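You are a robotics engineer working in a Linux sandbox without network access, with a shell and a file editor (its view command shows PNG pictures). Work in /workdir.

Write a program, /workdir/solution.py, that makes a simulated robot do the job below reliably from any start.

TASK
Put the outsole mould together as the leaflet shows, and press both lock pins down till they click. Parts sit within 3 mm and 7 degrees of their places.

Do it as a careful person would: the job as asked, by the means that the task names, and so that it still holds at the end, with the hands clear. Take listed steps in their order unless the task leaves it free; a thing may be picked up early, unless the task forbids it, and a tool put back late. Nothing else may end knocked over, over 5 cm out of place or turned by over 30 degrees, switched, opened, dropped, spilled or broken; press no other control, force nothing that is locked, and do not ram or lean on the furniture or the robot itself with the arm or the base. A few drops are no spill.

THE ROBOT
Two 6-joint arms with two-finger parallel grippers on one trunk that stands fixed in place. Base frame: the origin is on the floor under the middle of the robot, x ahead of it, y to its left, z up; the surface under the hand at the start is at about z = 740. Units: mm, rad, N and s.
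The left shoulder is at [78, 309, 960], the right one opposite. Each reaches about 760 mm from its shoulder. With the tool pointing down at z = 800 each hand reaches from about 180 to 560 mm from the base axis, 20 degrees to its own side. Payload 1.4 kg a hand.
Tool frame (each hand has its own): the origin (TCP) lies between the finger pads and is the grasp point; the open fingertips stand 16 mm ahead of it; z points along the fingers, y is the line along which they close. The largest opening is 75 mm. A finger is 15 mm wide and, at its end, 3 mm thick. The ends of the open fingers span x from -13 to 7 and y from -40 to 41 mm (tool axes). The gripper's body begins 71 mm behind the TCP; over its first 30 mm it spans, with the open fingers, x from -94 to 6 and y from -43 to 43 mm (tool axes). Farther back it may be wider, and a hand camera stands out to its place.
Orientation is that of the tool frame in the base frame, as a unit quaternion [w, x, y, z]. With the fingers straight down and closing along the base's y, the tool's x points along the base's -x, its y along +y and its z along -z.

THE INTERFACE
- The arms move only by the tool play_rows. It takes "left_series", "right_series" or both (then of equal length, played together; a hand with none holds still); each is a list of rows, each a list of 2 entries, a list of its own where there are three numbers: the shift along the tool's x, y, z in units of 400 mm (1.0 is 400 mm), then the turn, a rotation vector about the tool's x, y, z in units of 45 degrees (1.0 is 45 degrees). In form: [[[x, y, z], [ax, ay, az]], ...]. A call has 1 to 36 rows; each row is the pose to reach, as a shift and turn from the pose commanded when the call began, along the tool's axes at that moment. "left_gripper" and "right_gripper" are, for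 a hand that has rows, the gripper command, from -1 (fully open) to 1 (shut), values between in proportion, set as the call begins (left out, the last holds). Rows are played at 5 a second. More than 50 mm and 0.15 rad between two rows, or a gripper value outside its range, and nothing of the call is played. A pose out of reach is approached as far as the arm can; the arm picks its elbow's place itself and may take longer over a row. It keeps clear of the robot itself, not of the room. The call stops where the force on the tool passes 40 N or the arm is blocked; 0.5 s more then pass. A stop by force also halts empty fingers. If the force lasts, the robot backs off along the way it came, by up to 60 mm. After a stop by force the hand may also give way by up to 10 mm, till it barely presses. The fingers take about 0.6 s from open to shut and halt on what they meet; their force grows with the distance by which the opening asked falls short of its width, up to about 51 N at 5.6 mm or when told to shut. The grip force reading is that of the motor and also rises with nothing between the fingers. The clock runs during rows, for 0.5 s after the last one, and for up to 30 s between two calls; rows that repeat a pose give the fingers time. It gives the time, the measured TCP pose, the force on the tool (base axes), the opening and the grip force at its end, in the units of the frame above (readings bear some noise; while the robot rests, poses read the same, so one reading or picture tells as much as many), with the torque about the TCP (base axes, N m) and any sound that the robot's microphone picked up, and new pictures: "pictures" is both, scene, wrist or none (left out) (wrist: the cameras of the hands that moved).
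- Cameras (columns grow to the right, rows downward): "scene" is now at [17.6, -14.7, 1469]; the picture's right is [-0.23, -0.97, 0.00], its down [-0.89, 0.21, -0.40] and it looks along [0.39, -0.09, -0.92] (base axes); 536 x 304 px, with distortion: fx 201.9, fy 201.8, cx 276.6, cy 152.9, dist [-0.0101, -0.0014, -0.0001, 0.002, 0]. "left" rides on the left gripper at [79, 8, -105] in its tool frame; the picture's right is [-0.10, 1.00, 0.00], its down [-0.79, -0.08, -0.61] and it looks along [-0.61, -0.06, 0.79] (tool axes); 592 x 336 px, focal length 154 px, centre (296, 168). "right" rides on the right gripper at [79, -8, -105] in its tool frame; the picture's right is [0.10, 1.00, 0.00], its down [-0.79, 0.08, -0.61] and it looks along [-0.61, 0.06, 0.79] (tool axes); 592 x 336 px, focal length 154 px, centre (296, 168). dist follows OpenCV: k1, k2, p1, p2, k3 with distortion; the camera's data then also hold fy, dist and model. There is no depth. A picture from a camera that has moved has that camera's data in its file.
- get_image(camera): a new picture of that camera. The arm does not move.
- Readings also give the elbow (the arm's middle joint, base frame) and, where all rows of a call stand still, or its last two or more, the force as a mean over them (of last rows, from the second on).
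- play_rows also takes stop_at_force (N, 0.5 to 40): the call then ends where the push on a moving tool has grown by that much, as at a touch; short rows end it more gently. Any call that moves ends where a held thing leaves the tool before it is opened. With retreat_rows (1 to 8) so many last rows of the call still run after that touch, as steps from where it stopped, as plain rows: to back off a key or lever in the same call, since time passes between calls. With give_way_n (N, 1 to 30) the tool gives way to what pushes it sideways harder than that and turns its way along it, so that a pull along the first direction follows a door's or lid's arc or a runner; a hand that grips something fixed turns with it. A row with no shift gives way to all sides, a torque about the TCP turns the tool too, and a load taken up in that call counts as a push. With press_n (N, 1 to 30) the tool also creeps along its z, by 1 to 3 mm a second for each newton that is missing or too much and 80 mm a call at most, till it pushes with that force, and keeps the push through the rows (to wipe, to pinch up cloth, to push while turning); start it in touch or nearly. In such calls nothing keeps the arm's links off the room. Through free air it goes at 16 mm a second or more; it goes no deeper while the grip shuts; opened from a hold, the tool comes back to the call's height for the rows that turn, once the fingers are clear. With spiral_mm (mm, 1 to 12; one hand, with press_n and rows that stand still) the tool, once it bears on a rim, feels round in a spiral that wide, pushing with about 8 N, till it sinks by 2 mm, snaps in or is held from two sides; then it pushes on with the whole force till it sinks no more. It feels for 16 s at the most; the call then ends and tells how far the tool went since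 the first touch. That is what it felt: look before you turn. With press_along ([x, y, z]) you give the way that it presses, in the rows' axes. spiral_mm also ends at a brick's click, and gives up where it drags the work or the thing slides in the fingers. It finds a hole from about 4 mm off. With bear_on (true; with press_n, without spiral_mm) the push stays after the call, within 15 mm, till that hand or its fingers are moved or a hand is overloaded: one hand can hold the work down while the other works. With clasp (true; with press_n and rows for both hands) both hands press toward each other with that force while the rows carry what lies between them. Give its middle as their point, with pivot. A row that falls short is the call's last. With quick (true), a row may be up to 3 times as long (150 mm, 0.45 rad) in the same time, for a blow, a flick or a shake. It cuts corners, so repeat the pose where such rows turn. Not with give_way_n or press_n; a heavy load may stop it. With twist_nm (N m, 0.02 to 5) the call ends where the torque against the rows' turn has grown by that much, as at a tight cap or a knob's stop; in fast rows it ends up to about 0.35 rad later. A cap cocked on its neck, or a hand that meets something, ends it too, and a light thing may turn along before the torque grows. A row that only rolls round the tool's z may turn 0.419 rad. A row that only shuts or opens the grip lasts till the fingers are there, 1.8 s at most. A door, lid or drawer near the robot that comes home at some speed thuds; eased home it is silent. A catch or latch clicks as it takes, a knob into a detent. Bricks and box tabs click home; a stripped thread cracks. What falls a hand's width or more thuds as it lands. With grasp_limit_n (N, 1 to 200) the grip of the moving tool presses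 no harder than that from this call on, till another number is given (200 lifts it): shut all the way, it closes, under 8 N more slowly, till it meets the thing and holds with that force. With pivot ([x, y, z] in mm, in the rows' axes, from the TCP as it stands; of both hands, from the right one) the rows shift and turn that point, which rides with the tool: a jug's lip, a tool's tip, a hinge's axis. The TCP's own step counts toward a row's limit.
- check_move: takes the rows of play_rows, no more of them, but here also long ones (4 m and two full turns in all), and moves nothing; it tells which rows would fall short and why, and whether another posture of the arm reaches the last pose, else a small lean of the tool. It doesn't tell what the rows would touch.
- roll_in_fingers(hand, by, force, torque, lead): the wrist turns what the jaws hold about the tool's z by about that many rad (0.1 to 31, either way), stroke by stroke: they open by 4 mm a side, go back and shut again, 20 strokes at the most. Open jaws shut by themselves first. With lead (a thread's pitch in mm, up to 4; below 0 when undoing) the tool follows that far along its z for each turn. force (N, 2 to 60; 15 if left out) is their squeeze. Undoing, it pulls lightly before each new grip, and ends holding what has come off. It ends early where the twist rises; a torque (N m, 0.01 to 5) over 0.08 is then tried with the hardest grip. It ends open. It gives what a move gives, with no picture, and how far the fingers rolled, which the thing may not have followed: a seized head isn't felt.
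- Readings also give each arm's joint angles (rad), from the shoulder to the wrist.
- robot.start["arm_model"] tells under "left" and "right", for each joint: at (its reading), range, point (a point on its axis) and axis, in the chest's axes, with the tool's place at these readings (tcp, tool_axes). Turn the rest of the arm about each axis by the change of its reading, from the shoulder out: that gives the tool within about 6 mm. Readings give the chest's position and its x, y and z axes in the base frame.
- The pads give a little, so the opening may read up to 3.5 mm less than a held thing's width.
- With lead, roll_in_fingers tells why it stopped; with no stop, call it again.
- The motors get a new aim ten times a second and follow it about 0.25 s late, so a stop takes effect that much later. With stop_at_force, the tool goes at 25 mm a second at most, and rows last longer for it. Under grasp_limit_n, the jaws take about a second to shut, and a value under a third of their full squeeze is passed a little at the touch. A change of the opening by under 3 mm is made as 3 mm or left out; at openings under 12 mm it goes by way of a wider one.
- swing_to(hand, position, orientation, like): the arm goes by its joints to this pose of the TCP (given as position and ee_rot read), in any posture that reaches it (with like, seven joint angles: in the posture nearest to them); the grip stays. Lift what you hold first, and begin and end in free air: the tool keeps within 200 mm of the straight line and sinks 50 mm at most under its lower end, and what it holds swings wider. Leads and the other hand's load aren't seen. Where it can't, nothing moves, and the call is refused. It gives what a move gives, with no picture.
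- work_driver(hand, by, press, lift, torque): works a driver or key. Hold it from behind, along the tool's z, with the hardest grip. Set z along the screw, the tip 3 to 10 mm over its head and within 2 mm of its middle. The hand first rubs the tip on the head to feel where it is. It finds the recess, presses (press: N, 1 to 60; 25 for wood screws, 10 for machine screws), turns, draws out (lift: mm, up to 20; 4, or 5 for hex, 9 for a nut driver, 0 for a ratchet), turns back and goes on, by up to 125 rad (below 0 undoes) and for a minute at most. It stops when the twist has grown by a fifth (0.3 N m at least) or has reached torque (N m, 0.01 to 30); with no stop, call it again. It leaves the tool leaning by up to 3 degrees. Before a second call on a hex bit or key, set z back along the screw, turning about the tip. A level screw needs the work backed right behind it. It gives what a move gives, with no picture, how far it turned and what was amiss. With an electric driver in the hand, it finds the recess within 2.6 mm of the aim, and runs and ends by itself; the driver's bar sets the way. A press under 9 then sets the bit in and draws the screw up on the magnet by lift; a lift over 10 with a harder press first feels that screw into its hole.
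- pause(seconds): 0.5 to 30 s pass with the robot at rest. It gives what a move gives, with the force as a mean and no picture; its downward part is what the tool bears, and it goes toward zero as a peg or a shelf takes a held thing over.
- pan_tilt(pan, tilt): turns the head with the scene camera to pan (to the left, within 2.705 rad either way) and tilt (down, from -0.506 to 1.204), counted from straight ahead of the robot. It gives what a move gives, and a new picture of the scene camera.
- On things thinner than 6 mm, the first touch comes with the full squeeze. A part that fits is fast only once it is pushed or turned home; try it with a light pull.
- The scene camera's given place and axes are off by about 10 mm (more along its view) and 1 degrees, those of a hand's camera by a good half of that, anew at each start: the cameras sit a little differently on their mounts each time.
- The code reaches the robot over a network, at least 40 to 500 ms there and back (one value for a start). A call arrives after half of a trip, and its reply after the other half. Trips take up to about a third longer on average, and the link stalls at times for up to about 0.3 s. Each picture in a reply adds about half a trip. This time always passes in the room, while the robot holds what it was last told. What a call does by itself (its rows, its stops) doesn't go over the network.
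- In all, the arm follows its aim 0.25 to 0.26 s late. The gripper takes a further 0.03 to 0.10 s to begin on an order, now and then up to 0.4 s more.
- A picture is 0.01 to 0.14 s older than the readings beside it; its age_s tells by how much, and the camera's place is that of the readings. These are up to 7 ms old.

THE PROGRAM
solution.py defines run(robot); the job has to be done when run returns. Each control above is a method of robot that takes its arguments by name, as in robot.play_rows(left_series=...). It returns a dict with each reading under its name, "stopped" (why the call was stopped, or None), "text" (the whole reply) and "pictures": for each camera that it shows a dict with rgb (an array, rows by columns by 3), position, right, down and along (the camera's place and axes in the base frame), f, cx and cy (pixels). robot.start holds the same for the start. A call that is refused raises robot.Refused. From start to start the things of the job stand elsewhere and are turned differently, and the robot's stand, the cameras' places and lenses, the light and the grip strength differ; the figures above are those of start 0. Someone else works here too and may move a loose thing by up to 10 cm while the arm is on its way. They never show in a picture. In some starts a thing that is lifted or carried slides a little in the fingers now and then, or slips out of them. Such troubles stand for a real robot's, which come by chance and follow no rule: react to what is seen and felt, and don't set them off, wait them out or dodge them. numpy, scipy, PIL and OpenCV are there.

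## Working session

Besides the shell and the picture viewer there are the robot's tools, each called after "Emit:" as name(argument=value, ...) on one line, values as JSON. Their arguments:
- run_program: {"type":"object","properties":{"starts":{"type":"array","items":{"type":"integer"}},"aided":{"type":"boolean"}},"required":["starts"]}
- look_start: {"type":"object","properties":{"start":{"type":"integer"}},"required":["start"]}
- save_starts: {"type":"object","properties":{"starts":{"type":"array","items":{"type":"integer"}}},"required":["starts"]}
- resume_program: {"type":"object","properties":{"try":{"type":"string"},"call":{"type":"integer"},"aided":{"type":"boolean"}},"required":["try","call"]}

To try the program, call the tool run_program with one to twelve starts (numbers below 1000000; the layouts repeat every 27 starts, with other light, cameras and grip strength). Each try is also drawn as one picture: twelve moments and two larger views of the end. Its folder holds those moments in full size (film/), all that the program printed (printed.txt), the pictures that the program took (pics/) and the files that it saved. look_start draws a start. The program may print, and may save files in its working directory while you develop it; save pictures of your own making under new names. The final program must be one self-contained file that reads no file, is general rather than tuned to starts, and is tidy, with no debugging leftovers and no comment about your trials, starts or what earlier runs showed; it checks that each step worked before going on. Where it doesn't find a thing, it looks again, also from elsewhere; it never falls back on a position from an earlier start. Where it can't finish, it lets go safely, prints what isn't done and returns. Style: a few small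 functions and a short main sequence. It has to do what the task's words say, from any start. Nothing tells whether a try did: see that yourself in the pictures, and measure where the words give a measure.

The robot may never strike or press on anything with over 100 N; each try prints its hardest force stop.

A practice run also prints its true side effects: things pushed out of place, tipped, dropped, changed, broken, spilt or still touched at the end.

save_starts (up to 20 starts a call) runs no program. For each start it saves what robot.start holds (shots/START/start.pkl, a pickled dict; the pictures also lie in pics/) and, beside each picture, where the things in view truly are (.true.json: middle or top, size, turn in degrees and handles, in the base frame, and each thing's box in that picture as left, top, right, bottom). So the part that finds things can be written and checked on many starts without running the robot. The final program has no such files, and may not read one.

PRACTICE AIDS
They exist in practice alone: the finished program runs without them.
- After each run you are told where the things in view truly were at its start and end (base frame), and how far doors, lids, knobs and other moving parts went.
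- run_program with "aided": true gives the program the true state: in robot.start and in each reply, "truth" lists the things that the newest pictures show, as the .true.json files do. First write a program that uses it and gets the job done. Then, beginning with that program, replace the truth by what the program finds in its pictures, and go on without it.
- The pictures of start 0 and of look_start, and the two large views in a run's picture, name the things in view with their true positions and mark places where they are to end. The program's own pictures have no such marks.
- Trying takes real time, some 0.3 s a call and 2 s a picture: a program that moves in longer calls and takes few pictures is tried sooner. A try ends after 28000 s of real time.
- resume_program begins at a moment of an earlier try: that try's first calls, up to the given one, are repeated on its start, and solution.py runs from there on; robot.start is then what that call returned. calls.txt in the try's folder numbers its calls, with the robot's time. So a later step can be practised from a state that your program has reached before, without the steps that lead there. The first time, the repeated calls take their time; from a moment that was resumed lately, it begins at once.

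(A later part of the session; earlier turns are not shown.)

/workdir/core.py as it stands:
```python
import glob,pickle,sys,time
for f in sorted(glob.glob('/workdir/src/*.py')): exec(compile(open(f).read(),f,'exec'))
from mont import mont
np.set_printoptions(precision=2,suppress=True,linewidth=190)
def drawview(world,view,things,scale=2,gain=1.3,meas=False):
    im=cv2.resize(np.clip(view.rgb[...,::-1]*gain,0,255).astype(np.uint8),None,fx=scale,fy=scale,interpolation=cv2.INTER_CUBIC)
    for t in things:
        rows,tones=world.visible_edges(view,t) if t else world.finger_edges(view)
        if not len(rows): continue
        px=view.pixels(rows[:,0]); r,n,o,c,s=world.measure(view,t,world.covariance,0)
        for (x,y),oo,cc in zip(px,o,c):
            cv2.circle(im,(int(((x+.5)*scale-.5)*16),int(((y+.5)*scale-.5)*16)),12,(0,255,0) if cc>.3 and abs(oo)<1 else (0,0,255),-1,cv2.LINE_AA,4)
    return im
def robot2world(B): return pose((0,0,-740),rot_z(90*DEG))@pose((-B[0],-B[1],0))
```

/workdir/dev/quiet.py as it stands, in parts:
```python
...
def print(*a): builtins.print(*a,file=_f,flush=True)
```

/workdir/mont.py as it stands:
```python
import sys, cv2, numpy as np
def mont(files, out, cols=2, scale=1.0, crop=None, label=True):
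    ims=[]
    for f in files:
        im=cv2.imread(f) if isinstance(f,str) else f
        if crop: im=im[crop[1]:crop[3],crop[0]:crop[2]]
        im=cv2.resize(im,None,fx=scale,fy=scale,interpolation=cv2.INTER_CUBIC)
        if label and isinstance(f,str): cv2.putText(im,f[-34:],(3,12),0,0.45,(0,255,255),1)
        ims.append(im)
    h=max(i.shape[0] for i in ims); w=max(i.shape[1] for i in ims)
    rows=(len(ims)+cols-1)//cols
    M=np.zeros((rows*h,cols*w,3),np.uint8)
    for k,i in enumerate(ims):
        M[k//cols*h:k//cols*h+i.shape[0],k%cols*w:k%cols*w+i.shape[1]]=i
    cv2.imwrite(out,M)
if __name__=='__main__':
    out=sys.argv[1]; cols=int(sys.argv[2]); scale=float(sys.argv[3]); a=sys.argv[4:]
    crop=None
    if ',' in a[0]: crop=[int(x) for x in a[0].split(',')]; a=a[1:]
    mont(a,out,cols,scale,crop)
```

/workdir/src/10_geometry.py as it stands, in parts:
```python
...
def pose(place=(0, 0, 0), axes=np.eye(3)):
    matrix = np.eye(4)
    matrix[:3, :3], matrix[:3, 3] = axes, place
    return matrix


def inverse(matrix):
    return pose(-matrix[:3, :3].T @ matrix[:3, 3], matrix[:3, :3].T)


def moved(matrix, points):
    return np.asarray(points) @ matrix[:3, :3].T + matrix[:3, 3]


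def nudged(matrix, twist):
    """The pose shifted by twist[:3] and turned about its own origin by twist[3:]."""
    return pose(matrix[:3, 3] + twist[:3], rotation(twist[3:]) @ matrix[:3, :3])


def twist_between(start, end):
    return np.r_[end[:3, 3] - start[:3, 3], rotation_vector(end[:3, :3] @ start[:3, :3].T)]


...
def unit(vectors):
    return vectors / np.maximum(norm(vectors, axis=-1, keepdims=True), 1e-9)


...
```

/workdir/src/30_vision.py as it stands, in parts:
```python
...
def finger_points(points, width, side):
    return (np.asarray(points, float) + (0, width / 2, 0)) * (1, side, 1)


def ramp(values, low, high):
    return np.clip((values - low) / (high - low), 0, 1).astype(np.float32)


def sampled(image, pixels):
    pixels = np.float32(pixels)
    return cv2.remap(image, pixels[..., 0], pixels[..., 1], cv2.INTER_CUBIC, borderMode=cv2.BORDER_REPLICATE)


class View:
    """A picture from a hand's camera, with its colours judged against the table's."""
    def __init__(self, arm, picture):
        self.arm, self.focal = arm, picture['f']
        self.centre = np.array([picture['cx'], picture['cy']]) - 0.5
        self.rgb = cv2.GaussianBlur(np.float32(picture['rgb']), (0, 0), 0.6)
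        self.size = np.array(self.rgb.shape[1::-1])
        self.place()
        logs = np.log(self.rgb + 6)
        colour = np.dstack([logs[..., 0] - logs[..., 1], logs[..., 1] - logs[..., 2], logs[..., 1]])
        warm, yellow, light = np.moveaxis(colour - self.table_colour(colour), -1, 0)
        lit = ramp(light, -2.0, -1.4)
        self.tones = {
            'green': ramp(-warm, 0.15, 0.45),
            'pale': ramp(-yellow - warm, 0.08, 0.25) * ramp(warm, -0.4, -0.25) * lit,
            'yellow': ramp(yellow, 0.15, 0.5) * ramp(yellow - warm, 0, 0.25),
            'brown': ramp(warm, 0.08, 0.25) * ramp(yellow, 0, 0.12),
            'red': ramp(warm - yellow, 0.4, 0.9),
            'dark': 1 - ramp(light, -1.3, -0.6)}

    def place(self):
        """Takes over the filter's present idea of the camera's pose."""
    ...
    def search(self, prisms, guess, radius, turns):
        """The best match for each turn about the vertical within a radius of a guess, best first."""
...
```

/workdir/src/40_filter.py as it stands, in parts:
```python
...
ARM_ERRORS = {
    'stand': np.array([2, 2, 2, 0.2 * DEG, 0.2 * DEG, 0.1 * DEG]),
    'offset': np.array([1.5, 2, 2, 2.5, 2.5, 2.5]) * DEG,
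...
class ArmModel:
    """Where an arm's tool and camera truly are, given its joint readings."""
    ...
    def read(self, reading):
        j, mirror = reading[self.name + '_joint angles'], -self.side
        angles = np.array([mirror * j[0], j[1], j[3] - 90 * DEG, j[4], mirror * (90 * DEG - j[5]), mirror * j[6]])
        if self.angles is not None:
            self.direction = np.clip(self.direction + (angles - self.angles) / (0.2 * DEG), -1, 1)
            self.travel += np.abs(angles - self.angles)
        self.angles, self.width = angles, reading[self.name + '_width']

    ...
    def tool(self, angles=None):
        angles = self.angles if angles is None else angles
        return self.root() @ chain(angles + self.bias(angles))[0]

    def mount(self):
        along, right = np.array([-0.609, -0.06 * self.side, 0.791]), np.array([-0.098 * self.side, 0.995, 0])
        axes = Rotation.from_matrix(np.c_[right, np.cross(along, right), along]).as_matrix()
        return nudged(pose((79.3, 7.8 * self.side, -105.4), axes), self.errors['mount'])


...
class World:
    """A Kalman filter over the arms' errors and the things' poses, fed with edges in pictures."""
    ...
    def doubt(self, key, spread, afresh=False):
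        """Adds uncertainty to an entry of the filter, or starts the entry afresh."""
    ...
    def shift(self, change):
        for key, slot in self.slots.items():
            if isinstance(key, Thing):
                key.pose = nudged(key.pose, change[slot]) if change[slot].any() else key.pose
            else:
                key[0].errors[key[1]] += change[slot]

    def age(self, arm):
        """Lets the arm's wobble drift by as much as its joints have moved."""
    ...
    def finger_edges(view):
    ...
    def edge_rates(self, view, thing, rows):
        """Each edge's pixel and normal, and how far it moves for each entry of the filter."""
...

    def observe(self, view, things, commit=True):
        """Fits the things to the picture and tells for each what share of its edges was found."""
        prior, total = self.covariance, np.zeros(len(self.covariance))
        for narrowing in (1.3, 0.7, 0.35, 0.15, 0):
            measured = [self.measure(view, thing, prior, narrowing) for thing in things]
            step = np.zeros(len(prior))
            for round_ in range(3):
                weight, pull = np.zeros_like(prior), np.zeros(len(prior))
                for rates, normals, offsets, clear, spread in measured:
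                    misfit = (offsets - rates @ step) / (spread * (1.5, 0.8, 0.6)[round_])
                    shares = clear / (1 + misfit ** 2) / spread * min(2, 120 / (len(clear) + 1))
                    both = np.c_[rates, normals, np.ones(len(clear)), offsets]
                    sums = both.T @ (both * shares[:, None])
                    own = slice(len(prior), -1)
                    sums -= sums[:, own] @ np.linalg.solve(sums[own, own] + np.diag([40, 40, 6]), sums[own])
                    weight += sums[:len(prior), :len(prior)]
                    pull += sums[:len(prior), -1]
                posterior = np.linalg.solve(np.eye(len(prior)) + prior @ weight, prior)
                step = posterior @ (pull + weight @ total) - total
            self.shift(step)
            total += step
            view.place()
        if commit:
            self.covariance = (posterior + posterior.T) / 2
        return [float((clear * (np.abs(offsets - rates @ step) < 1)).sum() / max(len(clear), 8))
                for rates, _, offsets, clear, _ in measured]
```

View /workdir/v/a.png

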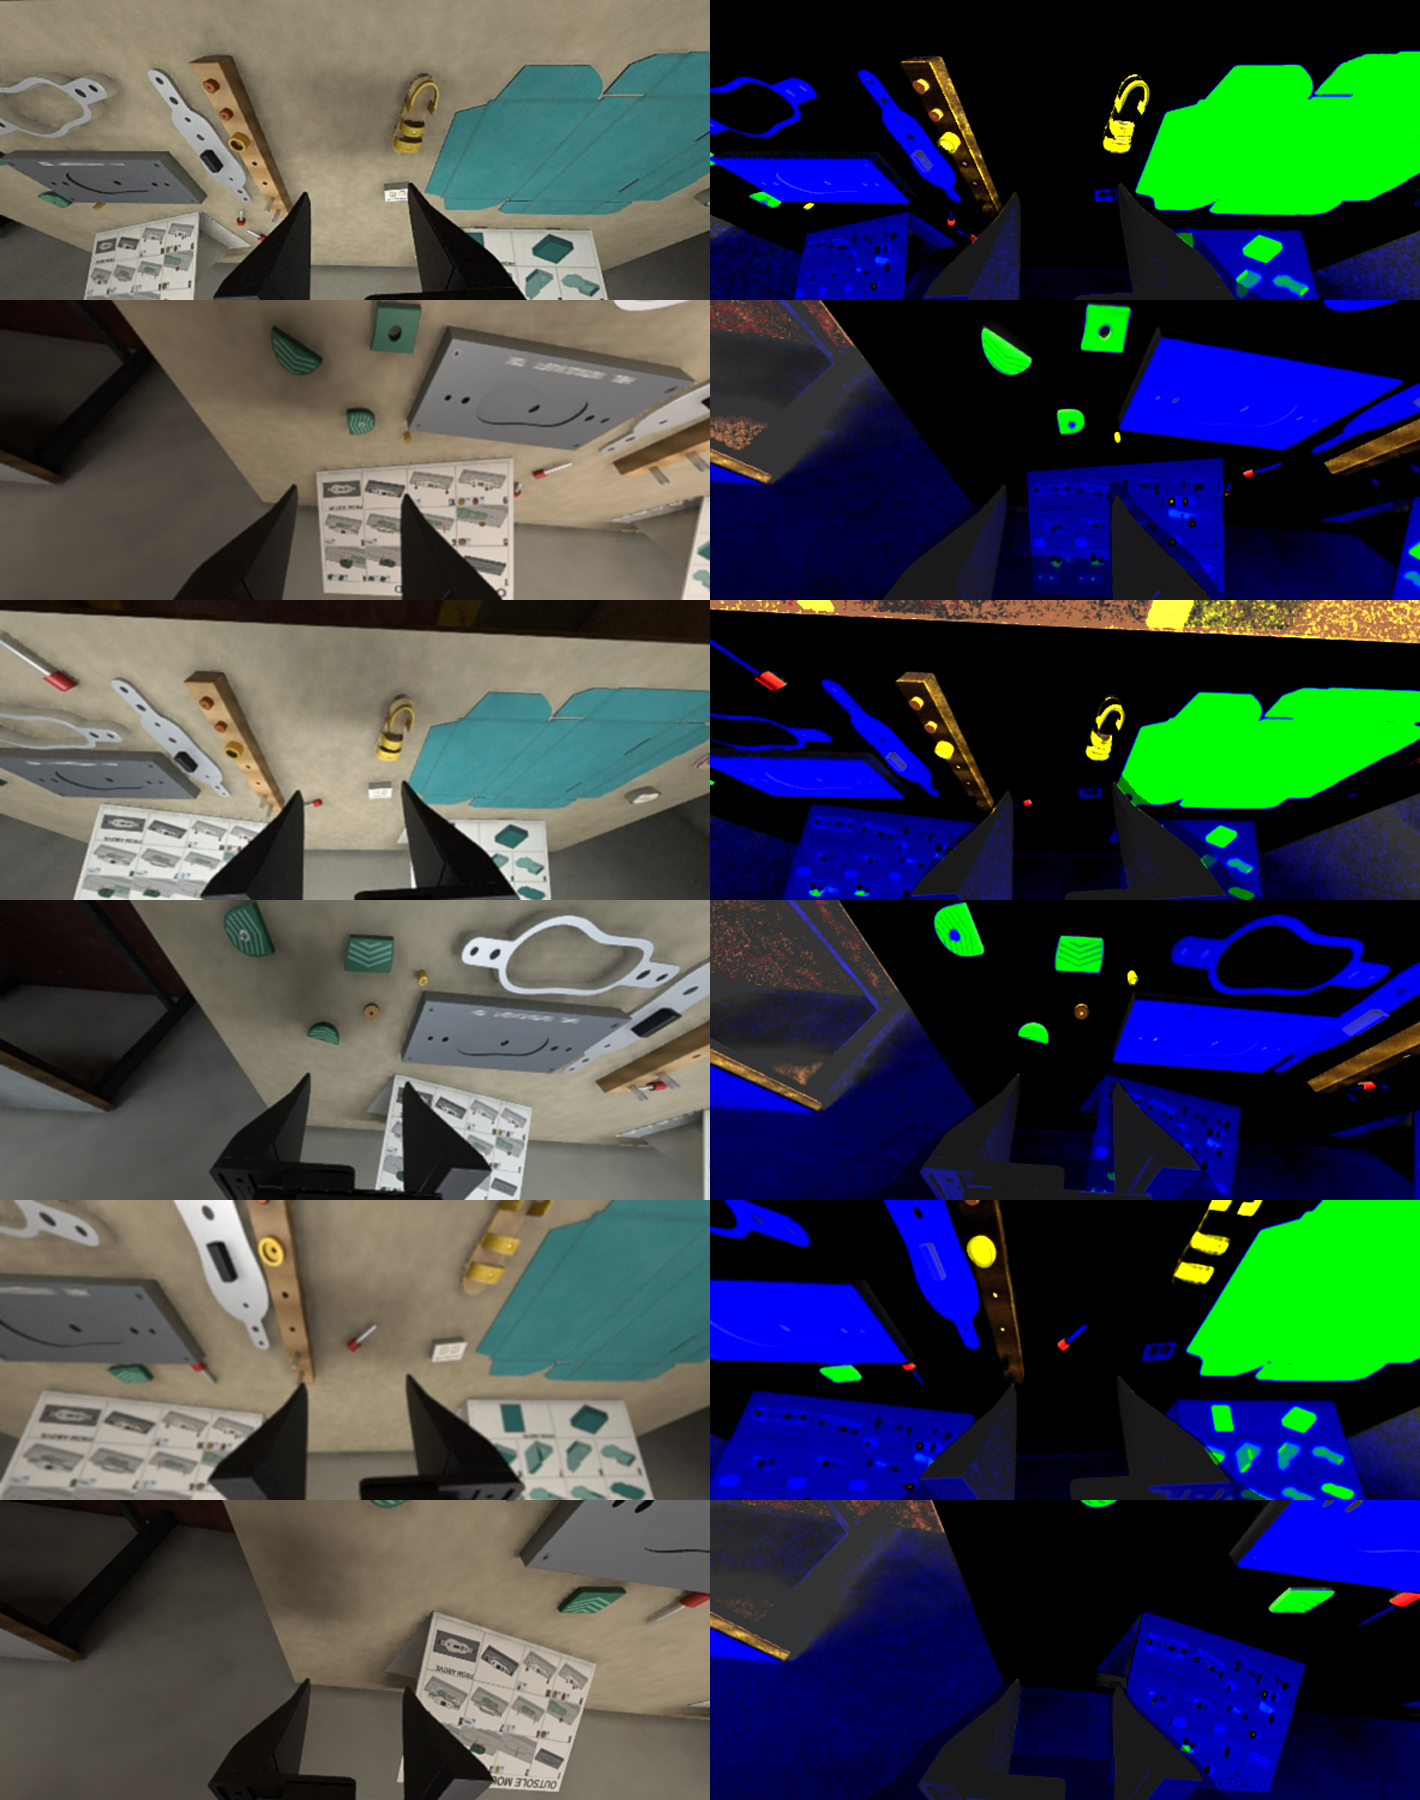

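```bash
cd /workdir; python3 - <<'E'
import re
p='src/40_filter.py'; s=open(p).read()
s=s.replace('''    def observe(self, view, things, commit=True):
        """Fits the things to the picture and tells for each what share of its edges was found."""
        prior, total = self.covariance, np.zeros(len(self.covariance))
''','''    def observe(self, view, things, hint=None, commit=True):
        """Fits the things to the picture and tells for each what share of its edges was found.

        hint is an entry of the filter and a change to it from which the fit begins.
        """
        prior, total = self.covariance, np.zeros(len(self.covariance))
        if hint:
            total[self.slots[hint[0]]] = hint[1]
            self.shift(total)
            view.place()
''')
s+='''
    def find_fingers(self, view):
        """Learns how the camera sits on its mount from where the fingers stand in the picture."""
        rows, _ = self.finger_edges(view)
        _, normals, _ = self.edge_rates(view, None, rows)
        shifts = np.mgrid[-18:19:2, -18:19:2, -22:23:2].reshape(3, -1).T
        pixels = view.pixels(rows[:, 0] - (shifts @ view.tool[:3, :3].T)[:, None])
        light = np.log(view.rgb[..., 1] + 10)
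        contrast = np.clip(sampled(light, pixels + 2.5 * normals) - sampled(light, pixels - 2.5 * normals), -0.5, 0.5)
        hint = (view.arm, 'mount'), np.r_[shifts[contrast.sum(1).argmax()], 0, 0, 0]
        return self.observe(view, [None], hint)[0]

    def find_base(self, view, radius):
        """Ties the arm to the mould by the base in the picture; tells how well it was seen."""
        score, found = view.search(self.base.prisms, pose(), radius, np.arange(-12, 13, 3) * DEG)[0]
        if score < 0.4:
            return 0
        root = view.arm.root()
        return self.observe(view, [self.base], ((view.arm, 'stand'), twist_between(root, inverse(found) @ root)))[0]
'''
s=s.replace("'stand': np.array([2, 2, 2, 0.2 * DEG, 0.2 * DEG, 0.1 * DEG]),","'stand': np.array([100, 100, 2, 0.2 * DEG, 0.2 * DEG, 1 * DEG]),")
open(p,'w').write(s)
p='src/30_vision.py'; s=open(p).read()
s=s.replace("'brown': ramp(warm, 0.08, 0.25) * ramp(yellow, 0, 0.12),","'brown': ramp(warm + yellow, 0.08, 0.24) * ramp(warm, 0.03, 0.1) * lit,")
open(p,'w').write(s)
E
cat > t2.py <<'E'
from core import *
def calib(s,verbose=True,run='010'):
    L=pickle.load(open(f'runs/{run}_start{s}/log.pkl','rb')); B=L[-1].get('B',(450,0))
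    arms={h:ArmModel(h,L[0]) for h in('left','right')}; W=World(list(arms.values())); out=[]; n={h:0 for h in arms}
    for o in L[1:]:
        if 'hand' not in o: continue
        h=o['hand']; a=arms[h]; a.read(o)
        if not o.get('pictures'): continue
        t0=time.time(); W.age(a); v=View(a,o['pictures'][h]); before=a.tool()@a.mount(); n[h]+=1
        if n[h]==1: g=[W.find_fingers(v),W.find_base(v,260)]
        elif n[h]<5: g=[W.find_fingers(v),W.find_base(v,50)]
        else: g=W.observe(v,[None,W.base])
        d=twist_between(before,a.tool()@a.mount())/[1,1,1,DEG,DEG,DEG]
        if verbose: print(s,h,o['tag'][:8],np.round(g,2),d,a.errors['mount']/[1,1,1,DEG,DEG,DEG],round(time.time()-t0,2))
        out.append((o,v,d,g,a.tool(),a.direction.copy()))
    return W,arms,out,B
if __name__=='__main__':
    W,arms,out,B=calib(int(sys.argv[1]))
    for a in arms.values():
        print({k:np.round(v/(DEG if k not in('stand','mount','focal') else 1),3) for k,v in a.errors.items()}); print((a.root()@inverse(robot2world(B)@a.shoulder))[:3,3])
E
python3 t2.py 0
```

```text
0 left survey [0.4 0.6] [-59.36 -47.06  -8.03  -1.37  -0.99   1.92] [ 1.93 -1.45  5.66  0.02  0.6   0.23] 0.17
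0 left survey [0.43 0.58] [-3.87  7.25 -4.56 -0.55  0.54 -1.89] [ 1.76 -1.32  5.12  0.08  0.81  0.25] 0.12
0 left survey [0.39 0.  ] [ 0.32  0.23  0.09 -0.01 -0.01  0.01] [ 1.54 -1.21  5.12  0.13  0.94  0.27] 0.1
0 left survey [0.36 0.  ] [ 0.05  0.04  0.03 -0.    0.    0.  ] [ 1.51 -1.21  5.14  0.13  0.96  0.28] 0.09
0 left base [0.37 0.12] [  9.24  10.07 -17.13   1.18  -0.99   0.24] [ 1.56 -0.57  4.94  0.31  1.02  0.46] 0.05
0 left base [0.43 0.16] [ 0.26  0.48 -0.93  0.04  0.12  0.12] [ 1.51 -0.48  4.9   0.33  1.06  0.49] 0.05
0 left base [0.54 0.24] [-2.26  0.49 -0.08  0.19  0.46  0.1 ] [ 1.27 -0.23  4.64  0.41  1.17  0.55] 0.05
0 left base [0.52 0.11] [-1.71  0.02 -0.59 -0.19  0.66  0.14] [ 1.35 -0.71  4.39  0.3   1.15  0.38] 0.05
0 left base [0.47 0.14] [ 0.1  -0.38 -0.91 -0.11 -0.11  0.04] [ 1.32 -0.71  4.32  0.29  1.19  0.39] 0.05
0 left base [0.55 0.18] [-0.6  -0.02  0.06 -0.07  0.07  0.09] [ 1.34 -0.69  4.35  0.29  1.19  0.4 ] 0.05
0 left base [0.62 0.21] [-1.71 -0.66 -1.11 -0.24  0.38  0.04] [ 1.22 -0.58  4.41  0.32  1.21  0.44] 0.05
0 left base [0.57 0.14] [ 0.   -1.33 -1.36 -0.4   0.04 -0.02] [ 1.22 -0.57  4.19  0.33  1.24  0.43] 0.05
0 left base [0.54 0.15] [ 0.08  0.76  0.82  0.14 -0.14  0.12] [ 1.2  -0.55  4.21  0.34  1.25  0.44] 0.05
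0 left base [0.56 0.1 ] [-0.21  0.87  0.24  0.22 -0.02 -0.03] [ 1.21 -0.54  4.2   0.34  1.25  0.44] 0.05
0 left base [0.62 0.11] [-0.69  0.16 -0.54 -0.15  0.05  0.14] [ 1.19 -0.6   4.2   0.32  1.26  0.42] 0.05
0 left base [0.43 0.2 ] [-0.1   1.7   1.07  0.41 -0.13 -0.04] [ 1.21 -0.65  4.02  0.31  1.27  0.4 ] 0.05
0 left base [0.36 0.08] [ 0.49 -0.36 -0.44 -0.24  0.03 -0.13] [ 1.28 -0.66  3.92  0.31  1.27  0.39] 0.05
0 left base [0.31 0.08] [-2.72  0.3   1.32  0.38  0.15  0.21] [ 1.27 -0.68  3.83  0.31  1.3   0.38] 0.05
0 left base [0.56 0.22] [ 0.32  0.54  0.79  0.33 -0.15  0.11] [ 1.23 -0.65  3.85  0.32  1.3   0.4 ] 0.05
0 left base [0.49 0.16] [-0.54 -0.21 -0.38 -0.09  0.17  0.07] [ 1.25 -0.71  3.76  0.31  1.3   0.37] 0.05
0 left mould li [0.49 0.37] [-1.24  1.08 -0.1   0.3   0.07  0.41] [ 1.27 -0.69  3.72  0.3   1.31  0.38] 0.05
0 left guide pi [0.52 0.35] [-1.02  2.19  1.52  0.51 -0.04  0.02] [ 1.25 -0.69  3.73  0.3   1.32  0.38] 0.05
0 left guide pi [0.55 0.25] [-0.59  0.59  0.71  0.25 -0.08  0.05] [ 1.28 -0.67  3.66  0.3   1.33  0.39] 0.05
0 left pouring  [0.55 0.28] [-0.52  1.17  0.35  0.42  0.16  0.16] [ 1.28 -0.67  3.69  0.3   1.32  0.39] 0.05
0 right survey [0.17 0.8 ] [-85.53 -26.27 -15.05   1.61   0.07   1.43] [-1.27  2.76 14.91 -0.26  0.23 -0.03] 0.16
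0 right survey [0.19 0.79] [ 1.83  0.53 -2.14  0.16 -0.23  0.21] [-1.18  2.55 14.73 -0.35  0.26 -0.08] 0.12
0 right survey [0.2  0.77] [ 0.66  2.1   1.47 -0.07 -0.26 -0.03] [-1.26  2.37 14.66 -0.43  0.33 -0.12] 0.12
0 right survey [0.19 0.83] [ 1.36 -0.5  -1.17 -0.03 -0.11  0.15] [-1.27  2.38 14.71 -0.46  0.31 -0.11] 0.13
0 right base [0.19 0.84] [-2.49 -2.4  -1.94 -0.1  -0.16  0.34] [-1.29  2.18 14.72 -0.51  0.31 -0.18] 0.04
0 right base [0.22 0.85] [ 0.35  1.4   0.21  0.4  -0.14 -0.09] [-1.36  2.17 14.75 -0.52  0.32 -0.18] 0.05
0 right base [0.41 0.76] [ 0.05 -1.06 -1.55 -0.42 -0.32  0.11] [-1.37  2.23 14.71 -0.52  0.31 -0.16] 0.05
0 right base [0.29 0.8 ] [ 0.29 -0.04 -0.19  0.1  -0.07 -0.06] [-1.31  2.28 14.2  -0.52  0.34 -0.12] 0.05
0 right base [0.15 0.79] [ 0.34 -0.23  0.21  0.01  0.03 -0.15] [-1.37  2.37 14.33 -0.5   0.34 -0.09] 0.05
0 right base [0.19 0.86] [-0.61 -0.47 -0.28 -0.15  0.11  0.05] [-1.36  2.4  14.3  -0.49  0.35 -0.09] 0.05
0 right base [0.35 0.8 ] [ 0.54 -0.39 -1.06 -0.3  -0.38  0.09] [-1.4   2.46 14.36 -0.48  0.34 -0.06] 0.05
0 right base [0.37 0.75] [-0.48  0.58  0.3   0.21  0.15  0.04] [-1.41  2.55 14.19 -0.47  0.35 -0.02] 0.05
0 right base [0.17 0.73] [ 0.15 -0.07 -0.24 -0.02  0.01 -0.07] [-1.44  2.56 14.25 -0.47  0.35 -0.02] 0.05
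0 right base [0.14 0.83] [ 0.23 -0.66 -0.09 -0.1  -0.14  0.02] [-1.46  2.6  14.28 -0.46  0.36 -0.  ] 0.05
0 right base [0.2  0.91] [ 1.03 -0.03  0.1  -0.01 -0.03 -0.12] [-1.43  2.68 14.28 -0.44  0.35  0.02] 0.04
0 right base [0.37 0.82] [ 0.03 -0.01 -0.48  0.02 -0.07  0.06] [-1.45  2.64 14.12 -0.45  0.36  0.02] 0.05
0 right base [0.2  0.86] [ 0.49  0.69 -0.09  0.07 -0.29 -0.17] [-1.41  2.69 14.18 -0.43  0.34  0.02] 0.05
0 right base [0.24 0.77] [-0.13 -0.1   0.26 -0.13 -0.1   0.08] [-1.41  2.65 14.18 -0.44  0.35  0.01] 0.05
0 right base [0.49 0.85] [ 0.18  0.74  0.24  0.17 -0.02 -0.11] [-1.43  2.66 14.18 -0.44  0.35  0.01] 0.05
0 right base [0.25 0.74] [ 0.28 -0.19 -0.25 -0.15  0.08 -0.1 ] [-1.41  2.76 14.13 -0.42  0.33  0.05] 0.05
0 right heel tre [0.19 0.8 ] [-0.68  0.74 -0.15  0.22  0.09 -0.06] [-1.39  2.76 14.17 -0.42  0.32  0.05] 0.05
0 right arch tre [0.18 0.81] [-0.41  0.33  0.22  0.14  0.06  0.09] [-1.39  2.75 14.2  -0.41  0.31  0.04] 0.05
0 right ball tre [0.18 0.8 ] [-0.    0.74  0.17  0.23  0.04 -0.05] [-1.39  2.76 14.21 -0.41  0.31  0.03] 0.05
0 right toe trea [0.19 0.85] [ 0.26 -0.07 -0.09  0.05 -0.03 -0.05] [-1.38  2.74 14.22 -0.41  0.31  0.03] 0.04
0 right heel fil [0.21 0.8 ] [-0.07  0.51  0.17  0.14  0.01  0.03] [-1.38  2.73 14.23 -0.41  0.31  0.02] 0.04
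0 right mould fr [0.17 0.87] [ 0.21  0.81 -0.22  0.15  0.05  0.08] [-1.38  2.7  14.26 -0.41  0.3   0.  ] 0.05
0 right size sta [0.18 0.79] [-0.96  0.96 -0.66  0.27  0.12 -0.  ] [-1.35  2.71 14.26 -0.41  0.29  0.01] 0.05
{'stand': array([-39.45, -48.35,  -1.03,   0.  ,   0.01,   0.02]), 'offset': array([ 2.37,  1.95,  0.  , -2.51, -2.07,  1.87]), 'sag': array([ 0.  ,  0.17, -0.17, -0.67,  0.12,  0.01]), 'play': array([-0.03, -0.01, -0.01, -0.03, -0.14, -0.16]), 'lash': array([ 0.  ,  0.  ,  0.  ,  0.02, -0.03,  0.01]), 'wobble': array([ 0.12, -0.13, -0.11, -0.2 ,  0.14, -0.07]), 'mount': array([ 1.28, -0.67,  3.69,  0.01,  0.02,  0.01]), 'focal': array([0.])}
[ 50.39 -11.28  -3.4 ]
{'stand': array([-89.69, -36.9 ,  -0.84,   0.01,  -0.  ,  -0.  ]), 'offset': array([-0.2 ,  0.48, -0.96, -1.63,  0.64, -1.81]), 'sag': array([ 0.  ,  0.02,  0.1 , -0.06, -0.03, -0.  ]), 'play': array([-0.16, -0.03,  0.01, -0.04, -0.04, -0.03]), 'lash': array([ 0.  ,  0.  , -0.  ,  0.03, -0.03, -0.  ]), 'wobble': array([ 0.05,  0.06, -0.04, -0.23, -0.  ,  0.02]), 'mount': array([-1.35,  2.71, 14.26, -0.01,  0.01,  0.  ]), 'focal': array([-0.])}
[11.59 -5.1   2.03]
```

```bash
cd /workdir; cat > t3.py <<'E'
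from core import *
ims=[]
for s in (0,3,8):
    L=pickle.load(open(f'runs/010_start{s}/log.pkl','rb'))
    for h in ('left','right'):
        a=ArmModel(h,L[0]); W=World([a]); a.stand=robot2world(L[-1]['B'])@a.shoulder
        V=[o for o in L if o.get('hand')==h and o.get('pictures')]
        for o in V[:12]:
            a.read(o); v=View(a,o['pictures'][h]); g=W.find_fingers(v) if o is V[0] else W.observe(v,[None])
            if o is V[8]: ims.append(drawview(W,v,[None],3,2)[330:800,420:1350])
mont(ims,'v/a.png',2)
E
python3 t3.py
```

```text
(no output)
```

View /workdir/v/a.png

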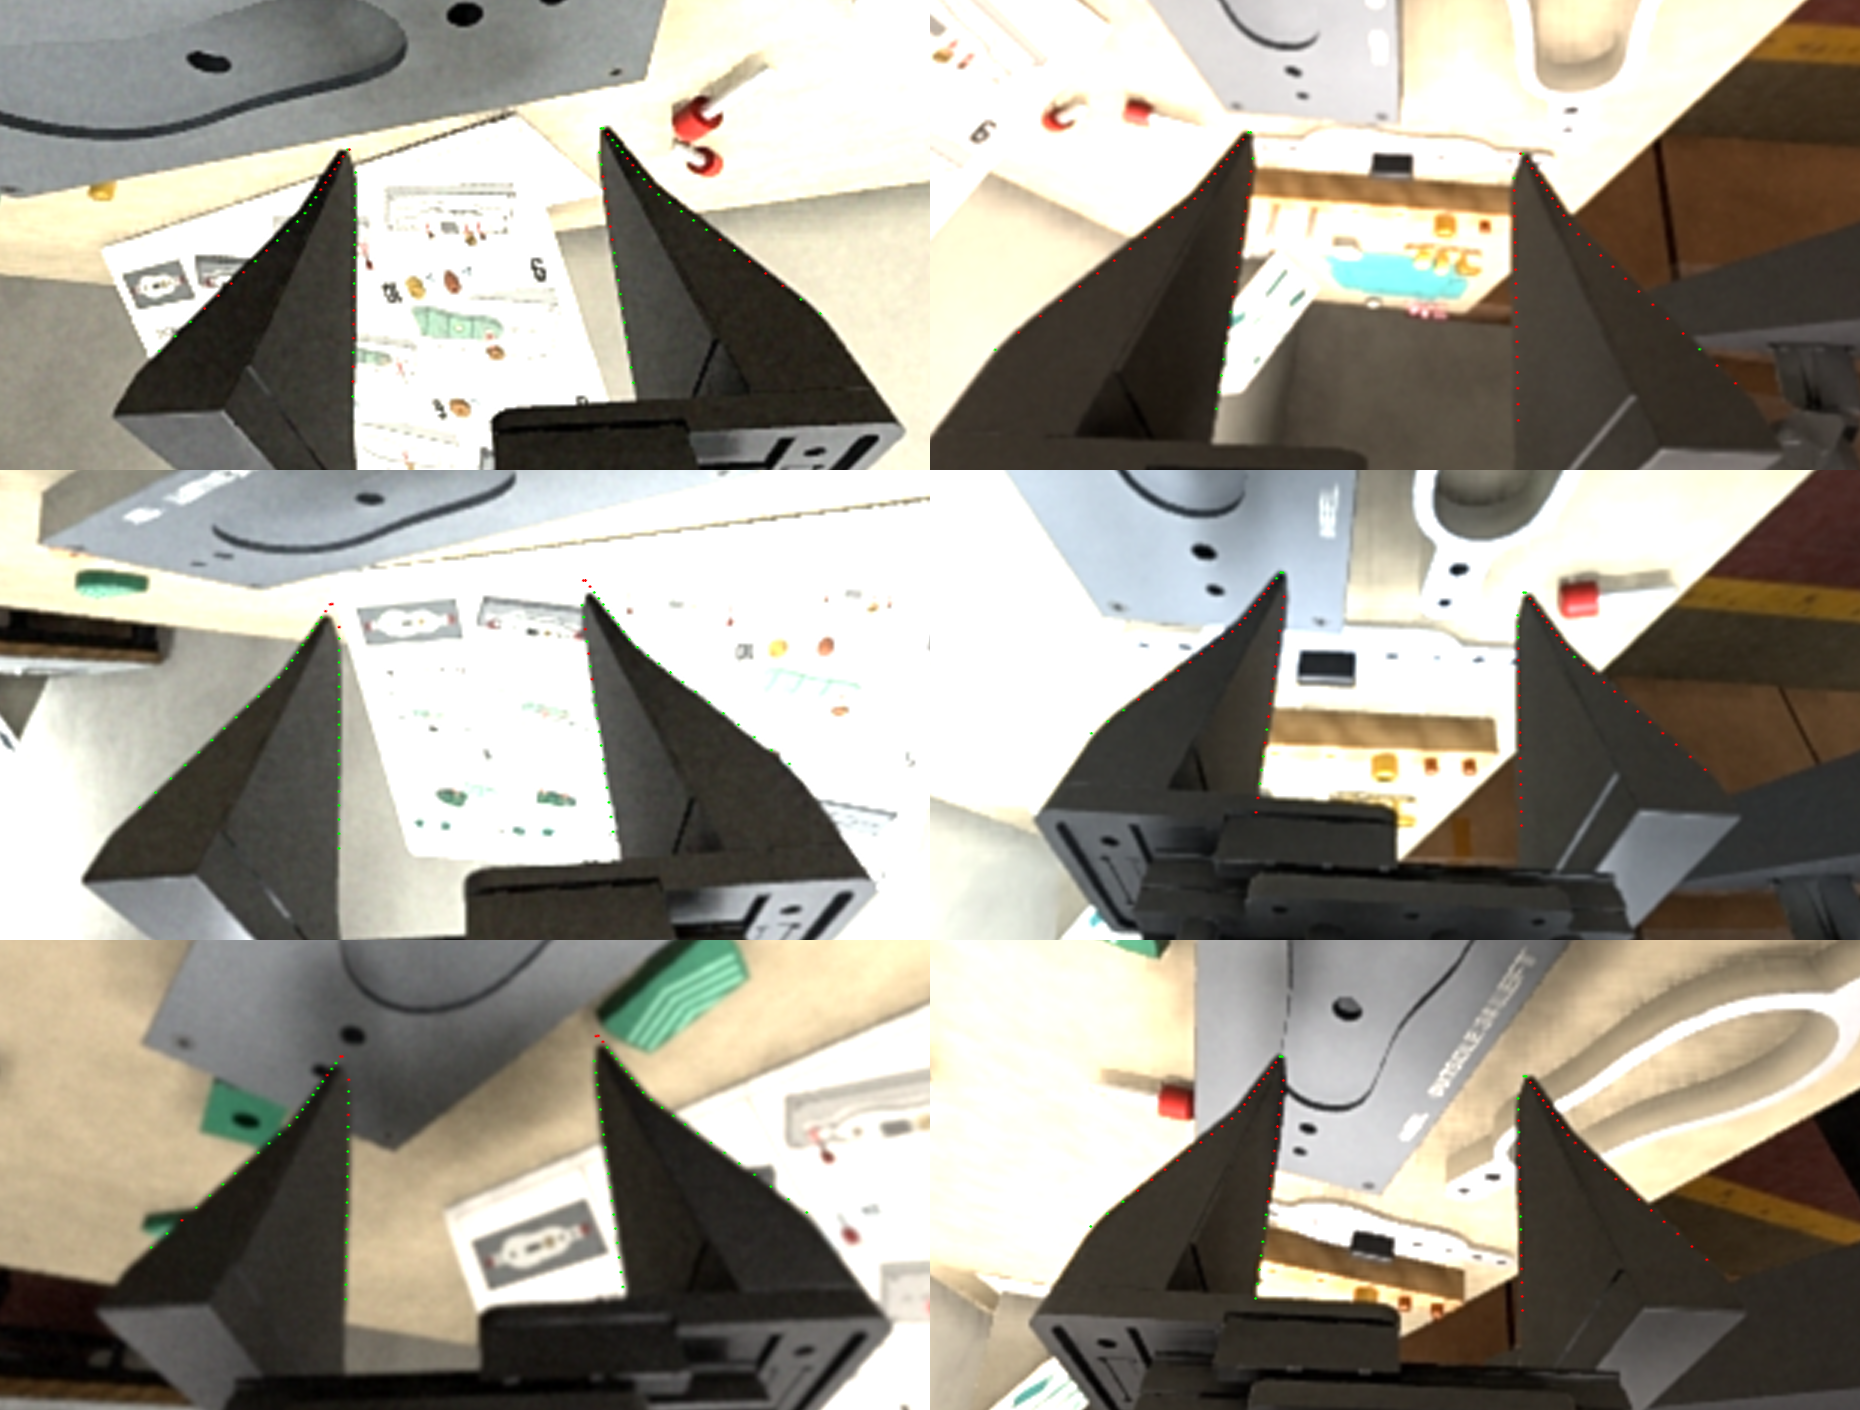

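```bash
cd /workdir; cat > t4.py <<'E'
from core import *
from scipy.optimize import least_squares
def basecal(s,h,run='010'):
    L=pickle.load(open(f'runs/{run}_start{s}/log.pkl','rb')); B=L[-1].get('B',(450,0))
    a=ArmModel(h,L[0]); a.stand=robot2world(B)@a.shoulder; W=World([a]); W.doubt((a,'stand'),np.array([3,3,2,.003,.003,.003]),True); V=[]
    for o in L[1:]:
        if o.get('hand')!=h: continue
        a.read(o)
        if o.get('pictures'): V.append((o,a.direction.copy()))
    a.read(V[0][0]); c=W.covariance.copy(); W.find_fingers(View(a,V[0][0]['pictures'][h])); W.covariance=c
    order=V[2:4]+V[4:]+V[:2]; good=0; G=[]
    for o,d in order:
        a.read(o); a.direction=d; W.age(a); v=View(a,o['pictures'][h])
        g=W.find_base(v,50) if good<3 else W.observe(v,[W.base])[0]
        good+=g>.6; G.append(g)
    return W,a,V,G
if __name__=='__main__':
    data=[]
    for s in (0,2,3,8,10,13):
        for h in('left','right'):
            W,a,V,G=basecal(s,h); k=W.slots[a,'mount']; C=W.covariance[k,k]
            print(s,h,np.round(np.median(G),2),a.errors['mount']/[1,1,1,DEG,DEG,DEG],np.sqrt(np.diag(C))/[1,1,1,DEG,DEG,DEG],'f',a.errors['focal']*100,'sag',a.errors['sag']/DEG,'play',a.errors['play']/DEG,'lash',a.errors['lash'][3:]/DEG)
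            data.append((s,h,a.errors['mount'].copy(),C,a.errors['focal'][0],[(o[h+'_width'],o['pictures'][h]['rgb']) for o,d in V]))
    pickle.dump(data,open('v/fingdata.pkl','wb'))
E
python3 t4.py
```

```text
0 left 0.82 [ 2.68 -3.11  8.22  0.11  0.38  0.44] [1.04 1.35 1.48 0.18 0.17 0.57] f [-0.05] sag [ 0.    0.02 -0.13  0.25 -0.11  0.  ] play [-0.17 -0.03  0.01 -0.07 -0.02 -0.08] lash [ 0.16 -0.04  0.  ]
0 right 0.81 [-1.39  2.61 13.24 -0.33 -0.11 -0.12] [0.81 1.29 1.5  0.12 0.15 0.57] f [0.07] sag [ 0.    0.02  0.06 -0.09  0.32  0.  ] play [-0.16 -0.03  0.01 -0.05 -0.05 -0.  ] lash [0.06 0.1  0.  ]
2 left 0.77 [ 0.87 -2.82  2.77  0.15 -0.09 -0.3 ] [0.77 1.31 1.64 0.11 0.13 0.57] f [-0.06] sag [ 0.   -0.02  0.02  0.51  0.17  0.  ] play [-0.19 -0.02  0.01 -0.05 -0.12  0.  ] lash [ 0.04 -0.02  0.  ]
2 right 0.77 [-0.52  2.7  -3.57 -0.39 -0.07  0.2 ] [0.77 1.31 1.13 0.13 0.13 0.57] f [-0.27] sag [0.   0.04 0.15 0.23 0.21 0.01] play [-0.14 -0.01  0.02 -0.03 -0.02 -0.06] lash [-0.04  0.02  0.01]
3 left 0.79 [-0.34  1.42  7.16 -0.79  0.54  0.13] [1.   1.32 1.43 0.14 0.13 0.57] f [-0.32] sag [ 0.    0.02  0.12  0.07  0.47 -0.01] play [-0.15 -0.04  0.02  0.02 -0.05 -0.04] lash [ 0.1   0.09 -0.  ]
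3 right 0.81 [ 0.09 -1.21 -2.59  0.25  0.23  0.05] [0.83 1.33 1.41 0.13 0.14 0.57] f [-0.21] sag [ 0.   -0.04  0.06  0.44  0.41  0.  ] play [-0.17 -0.04  0.02  0.01 -0.04 -0.01] lash [0.12 0.08 0.  ]
8 left 0.7 [-3.64 -0.92  3.72  0.19  0.09 -0.26] [0.85 1.36 1.89 0.15 0.16 0.57] f [0.05] sag [ 0.   -0.03  0.12  0.58  0.42 -0.  ] play [-0.17  0.    0.01 -0.01 -0.06 -0.  ] lash [ 0.1   0.06 -0.  ]
8 right 0.82 [ 3.98 -3.   -1.04 -0.17 -0.31 -0.01] [0.71 1.33 1.3  0.11 0.11 0.57] f [0.09] sag [0.   0.08 0.02 0.2  0.3  0.  ] play [-0.11 -0.03 -0.01 -0.03 -0.04 -0.01] lash [-0.01  0.12  0.  ]
10 left 0.78 [ 0.47  2.81  1.99  0.14  0.26 -0.34] [0.98 1.35 1.75 0.14 0.17 0.57] f [-0.19] sag [ 0.   -0.01 -0.06  0.47  0.64  0.  ] play [-0.18 -0.02  0.04 -0.04 -0.04  0.05] lash [0.03 0.04 0.  ]
10 right 0.66 [-0.84  3.51 -1.25 -0.13 -0.    0.06] [0.82 1.32 1.4  0.12 0.12 0.57] f [-0.22] sag [ 0.    0.03  0.06 -0.04  0.22  0.  ] play [-0.12 -0.02 -0.   -0.01 -0.01 -0.02] lash [0.09 0.03 0.  ]
13 left 0.79 [-12.55   3.14  10.4   -0.13   0.59  -0.08] [0.66 1.18 1.4  0.11 0.12 0.57] f [-0.08] sag [ 0.    0.03 -0.09  0.68  0.65 -0.  ] play [-0.16 -0.   -0.01 -0.   -0.02 -0.01] lash [ 0.11  0.08 -0.  ]
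13 right 0.83 [ 5.52  1.95  1.61 -0.46  0.25 -0.25] [0.72 1.37 1.39 0.12 0.11 0.57] f [-0.18] sag [ 0.    0.07  0.01  0.15  0.71 -0.  ] play [-0.12 -0.    0.   -0.04 -0.01 -0.03] lash [ 0.09  0.12 -0.  ]
```

```bash
cd /workdir; cat > t5.py <<'E'
from core import *
from scipy.optimize import least_squares
data=pickle.load(open('v/fingdata.pkl','rb'))
def mnt(h,e):
    s=1 if h=='left' else -1
    along, right = np.array([-0.609, -0.06 * s, 0.791]), np.array([-0.098 * s, 0.995, 0])
    return nudged(pose((79.3,7.8*s,-105.4),Rotation.from_matrix(np.c_[right,np.cross(along,right),along]).as_matrix()),e)
Z=np.array([14,2,-10,-16,-34,-50.])
def model(p,w):
    ridge=np.c_[p[0]+p[1]*(Z-14)/60,p[2:8],Z]; back=np.array([[p[8],0,13],[p[9],0,-10],[p[10],0,-34]]); tip=np.array([[p[0],0.2,p[11]],[p[0],1.2,p[11]]])
    R=[];K=[]
    for side in(-1,1):
        for k,(line,out) in enumerate(((ridge,(.3,side,.5)),(back,(-1,-side,.5)),(tip,(1,0,1)))):
            line=finger_points(line,w+(p[12] if k==1 else 0),side)
            for i,(a,b) in enumerate(zip(line,line[1:])):
                n=[3,3,2,4,4][i] if k==0 else 6 if k==1 else 3
                R+=[(a+(b-a)*(j+.5)/n,unit(b-a),out) for j in range(n)]; K+=[k]*n
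    return np.array(R),np.array(K)
def pix(M,P): l=moved(inverse(M),P); return l[:,:2]/l[:,2:]*153.8+[295.5,167.5]
p=np.array([7,0,1.6,3.6,5.6,7.5,16,24,-1,-19,-37,16,0.]); E=[d[2].copy() for d in data]
IM=[]
for d in data:
    G={}
    for w,im in d[5]: G.setdefault(round(w/10),[]).append((w,im))
    IM.append([(np.median([w for w,_ in g]),cv2.GaussianBlur(np.percentile(np.float32([im[...,1] for _,im in g]),70,axis=0).astype(np.float32),(0,0),.6)) for k,g in G.items() if len(g)>2])
for rng in (8,5,3,2,2):
    meas=[]
    for i,d in enumerate(data):
        M=mnt(d[1],E[i])
        for w,im in IM[i]:
            R,K=model(p,w); u=pix(M,R[:,0]); pl=np.cross(R[:,1],R[:,0]-M[:3,3]); pl*=np.sign((pl*R[:,2]).sum(1))[:,None]; n=unit(pl@M[:3,:2])
            st=np.arange(-rng-.5,rng+.51,.1); pr=sampled(im,u[:,None]+n[:,None]*st[:,None]); g=pr[:,10:]-pr[:,:-10]; k=g.argmax(1)
            meas.append((i,w,u+n*st[5:-5][k,None],n,ramp(g.max(1),3,12)*(k>0)*(k<g.shape[1]-1)))
    def f(v):
        r=[]
        for i,w,u,n,c in meas:
            R,K=model(v[:13],w); r.append((((pix(mnt(data[i][1],v[13+7*i:19+7*i]),R[:,0])-u)*n).sum(1)+v[19+7*i])*c/.6)
        r=np.concatenate(r); f.r=r; r=np.sign(r)*np.sqrt(np.log1p(r*r))
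        pri=[np.linalg.solve(np.linalg.cholesky(d[3]),v[13+7*i:19+7*i]-d[2]) for i,d in enumerate(data)]
        return np.r_[r,np.concatenate(pri),v[19::7]/.2,(v[0]-7)/2,v[1]/2,(v[11]-16)/1.,v[12]/1]
    v0=np.r_[p,np.concatenate([np.r_[e,0] for e in E])]
    r=least_squares(f,v0,x_scale='jac',max_nfev=8); p=r.x[:13]; E=[r.x[13+7*i:19+7*i] for i in range(len(data))]
    print(p,np.median(np.abs(f.r))*.6,r.x[19::7])
for e,d in zip(E,data): print(d[0],d[1],e/[1,1,1,DEG,DEG,DEG],(e-d[2])/[1,1,1,DEG,DEG,DEG])
print('mean diff',np.mean([e-d[2] for e,d in zip(E,data)],0)/[1,1,1,DEG,DEG,DEG])
R,K=model(p,75); rr=np.array([(((pix(mnt(data[i][1],E[i]),model(p,w)[0][:,0])-u)*n).sum(1))*c*1 for i,w,u,n,c in meas]); 
for h in('left','right'): print(np.round(np.median(rr[[data[m[0]][1]==h for m in meas]],0),1))
E
time python3 t5.py
```

```text
[  6.79  -0.5    2.98   5.09   7.15   9.36  16.92  23.31  -9.89 -27.54 -41.17  15.73   1.42] 0.1499551424821054 [ 0.23  0.01 -0.06 -0.06  0.11  0.14 -0.15  0.14 -0.03 -0.3   0.09  0.12]
[  6.76  -0.55   3.07   5.17   7.22   9.51  17.01  23.5  -12.08 -27.69 -42.08  16.07   1.81] 0.14310178444881894 [ 0.19  0.03 -0.09 -0.03  0.11  0.08 -0.14  0.15 -0.02 -0.25  0.1   0.16]
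[  6.84  -0.47   3.06   5.16   7.22   9.53  17.07  23.57 -12.35 -27.82 -42.3   16.08   1.85] 0.1355768916593742 [ 0.19  0.03 -0.07 -0.03  0.12  0.09 -0.14  0.13 -0.03 -0.27  0.12  0.13]
[  6.85  -0.44   3.08   5.19   7.27   9.59  17.14  23.64 -12.47 -27.87 -42.39  16.18   1.85] 0.1309293756229546 [ 0.18  0.01 -0.05 -0.02  0.1   0.08 -0.14  0.13 -0.03 -0.27  0.12  0.14]
[  6.86  -0.42   3.05   5.19   7.24   9.59  17.13  23.64 -12.53 -27.86 -42.35  16.14   1.85] 0.13135330663466493 [ 0.18  0.02 -0.05 -0.02  0.1   0.09 -0.15  0.13 -0.03 -0.28  0.13  0.12]
0 left [ 2.17 -1.58  7.56 -0.08  0.16  0.16] [-0.51  1.53 -0.66 -0.19 -0.22 -0.28]
0 right [-0.57  2.46 14.97 -0.25 -0.13 -0.19] [ 0.82 -0.15  1.74  0.09 -0.03 -0.07]
2 left [ 0.89 -1.69  3.11  0.08 -0.1   0.28] [ 0.02  1.12  0.34 -0.07 -0.01  0.58]
2 right [ 0.75  2.06 -0.99 -0.33 -0.12  0.16] [ 1.27 -0.65  2.58  0.06 -0.05 -0.04]
3 left [-0.57  1.7   6.53 -0.72  0.56  0.03] [-0.23  0.27 -0.63  0.07  0.02 -0.1 ]
3 right [ 0.04 -1.72 -4.59  0.27  0.19 -0.03] [-0.05 -0.5  -2.    0.03 -0.05 -0.08]
8 left [-3.84 -0.27  3.78  0.3   0.2  -0.25] [-0.2   0.65  0.06  0.11  0.11  0.01]
8 right [ 3.55 -2.77 -0.29 -0.12 -0.27 -0.04] [-0.43  0.23  0.74  0.06  0.05 -0.03]
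10 left [-0.09  3.64  1.69  0.08  0.28  0.17] [-0.55  0.83 -0.29 -0.06  0.02  0.5 ]
10 right [ 0.47  4.43  0.7  -0.02 -0.04  0.14] [ 1.31  0.92  1.95  0.11 -0.04  0.08]
13 left [-13.21   2.41   9.02  -0.21   0.7   -0.1 ] [-0.67 -0.73 -1.38 -0.07  0.11 -0.02]
13 right [ 5.28  1.79  0.38 -0.44  0.27 -0.21] [-0.24 -0.16 -1.22  0.02  0.02  0.04]
mean diff [ 0.04  0.28  0.1   0.01 -0.    0.05]
[-0.  -0.  -0.1 -0.1 -0.  -0.1 -0.1 -0.1 -0.1 -0.1 -0.1 -0.  -0.  -0.1 -0.2 -0.1  0.1 -0.3 -0.3 -0.2 -0.  -0.1  0.1  0.1  0.1  0.1 -0.1 -0.   0.1 -0.  -0.2 -0.  -0.1 -0.1 -0.1 -0.1 -0.1
 -0.  -0.  -0.1 -0.1 -0.1  0.  -0.1 -0.  -0.1  0.3 -0.3 -0.3 -0.5 -0.3 -0.2 -0.1  0.1  0.2  0.3  0.4  0.2  0.4  0.1  0.  -0. ]
[-0.1 -0.  -0.1 -0.  -0.  -0.2 -0.   0.  -0.  -0.1 -0.1  0.  -0.1 -0.2 -0.2  0.  -0.2 -0.5 -0.4 -0.4 -0.2 -0.2  0.   0.2  0.3  0.2  0.4  0.4  0.   0.  -0.1 -0.1 -0.1 -0.1  0.  -0.  -0.
 -0.1  0.  -0.  -0.1 -0.   0.   0.   0.  -0.1 -0.1  0.2 -0.  -0.2 -0.1 -0.1 -0.   0.  -0.   0.  -0.   0.1  0.   0.  -0.  -0.1]
real	1m54.269s
user	1m58.260s
sys	0m0.248s
```

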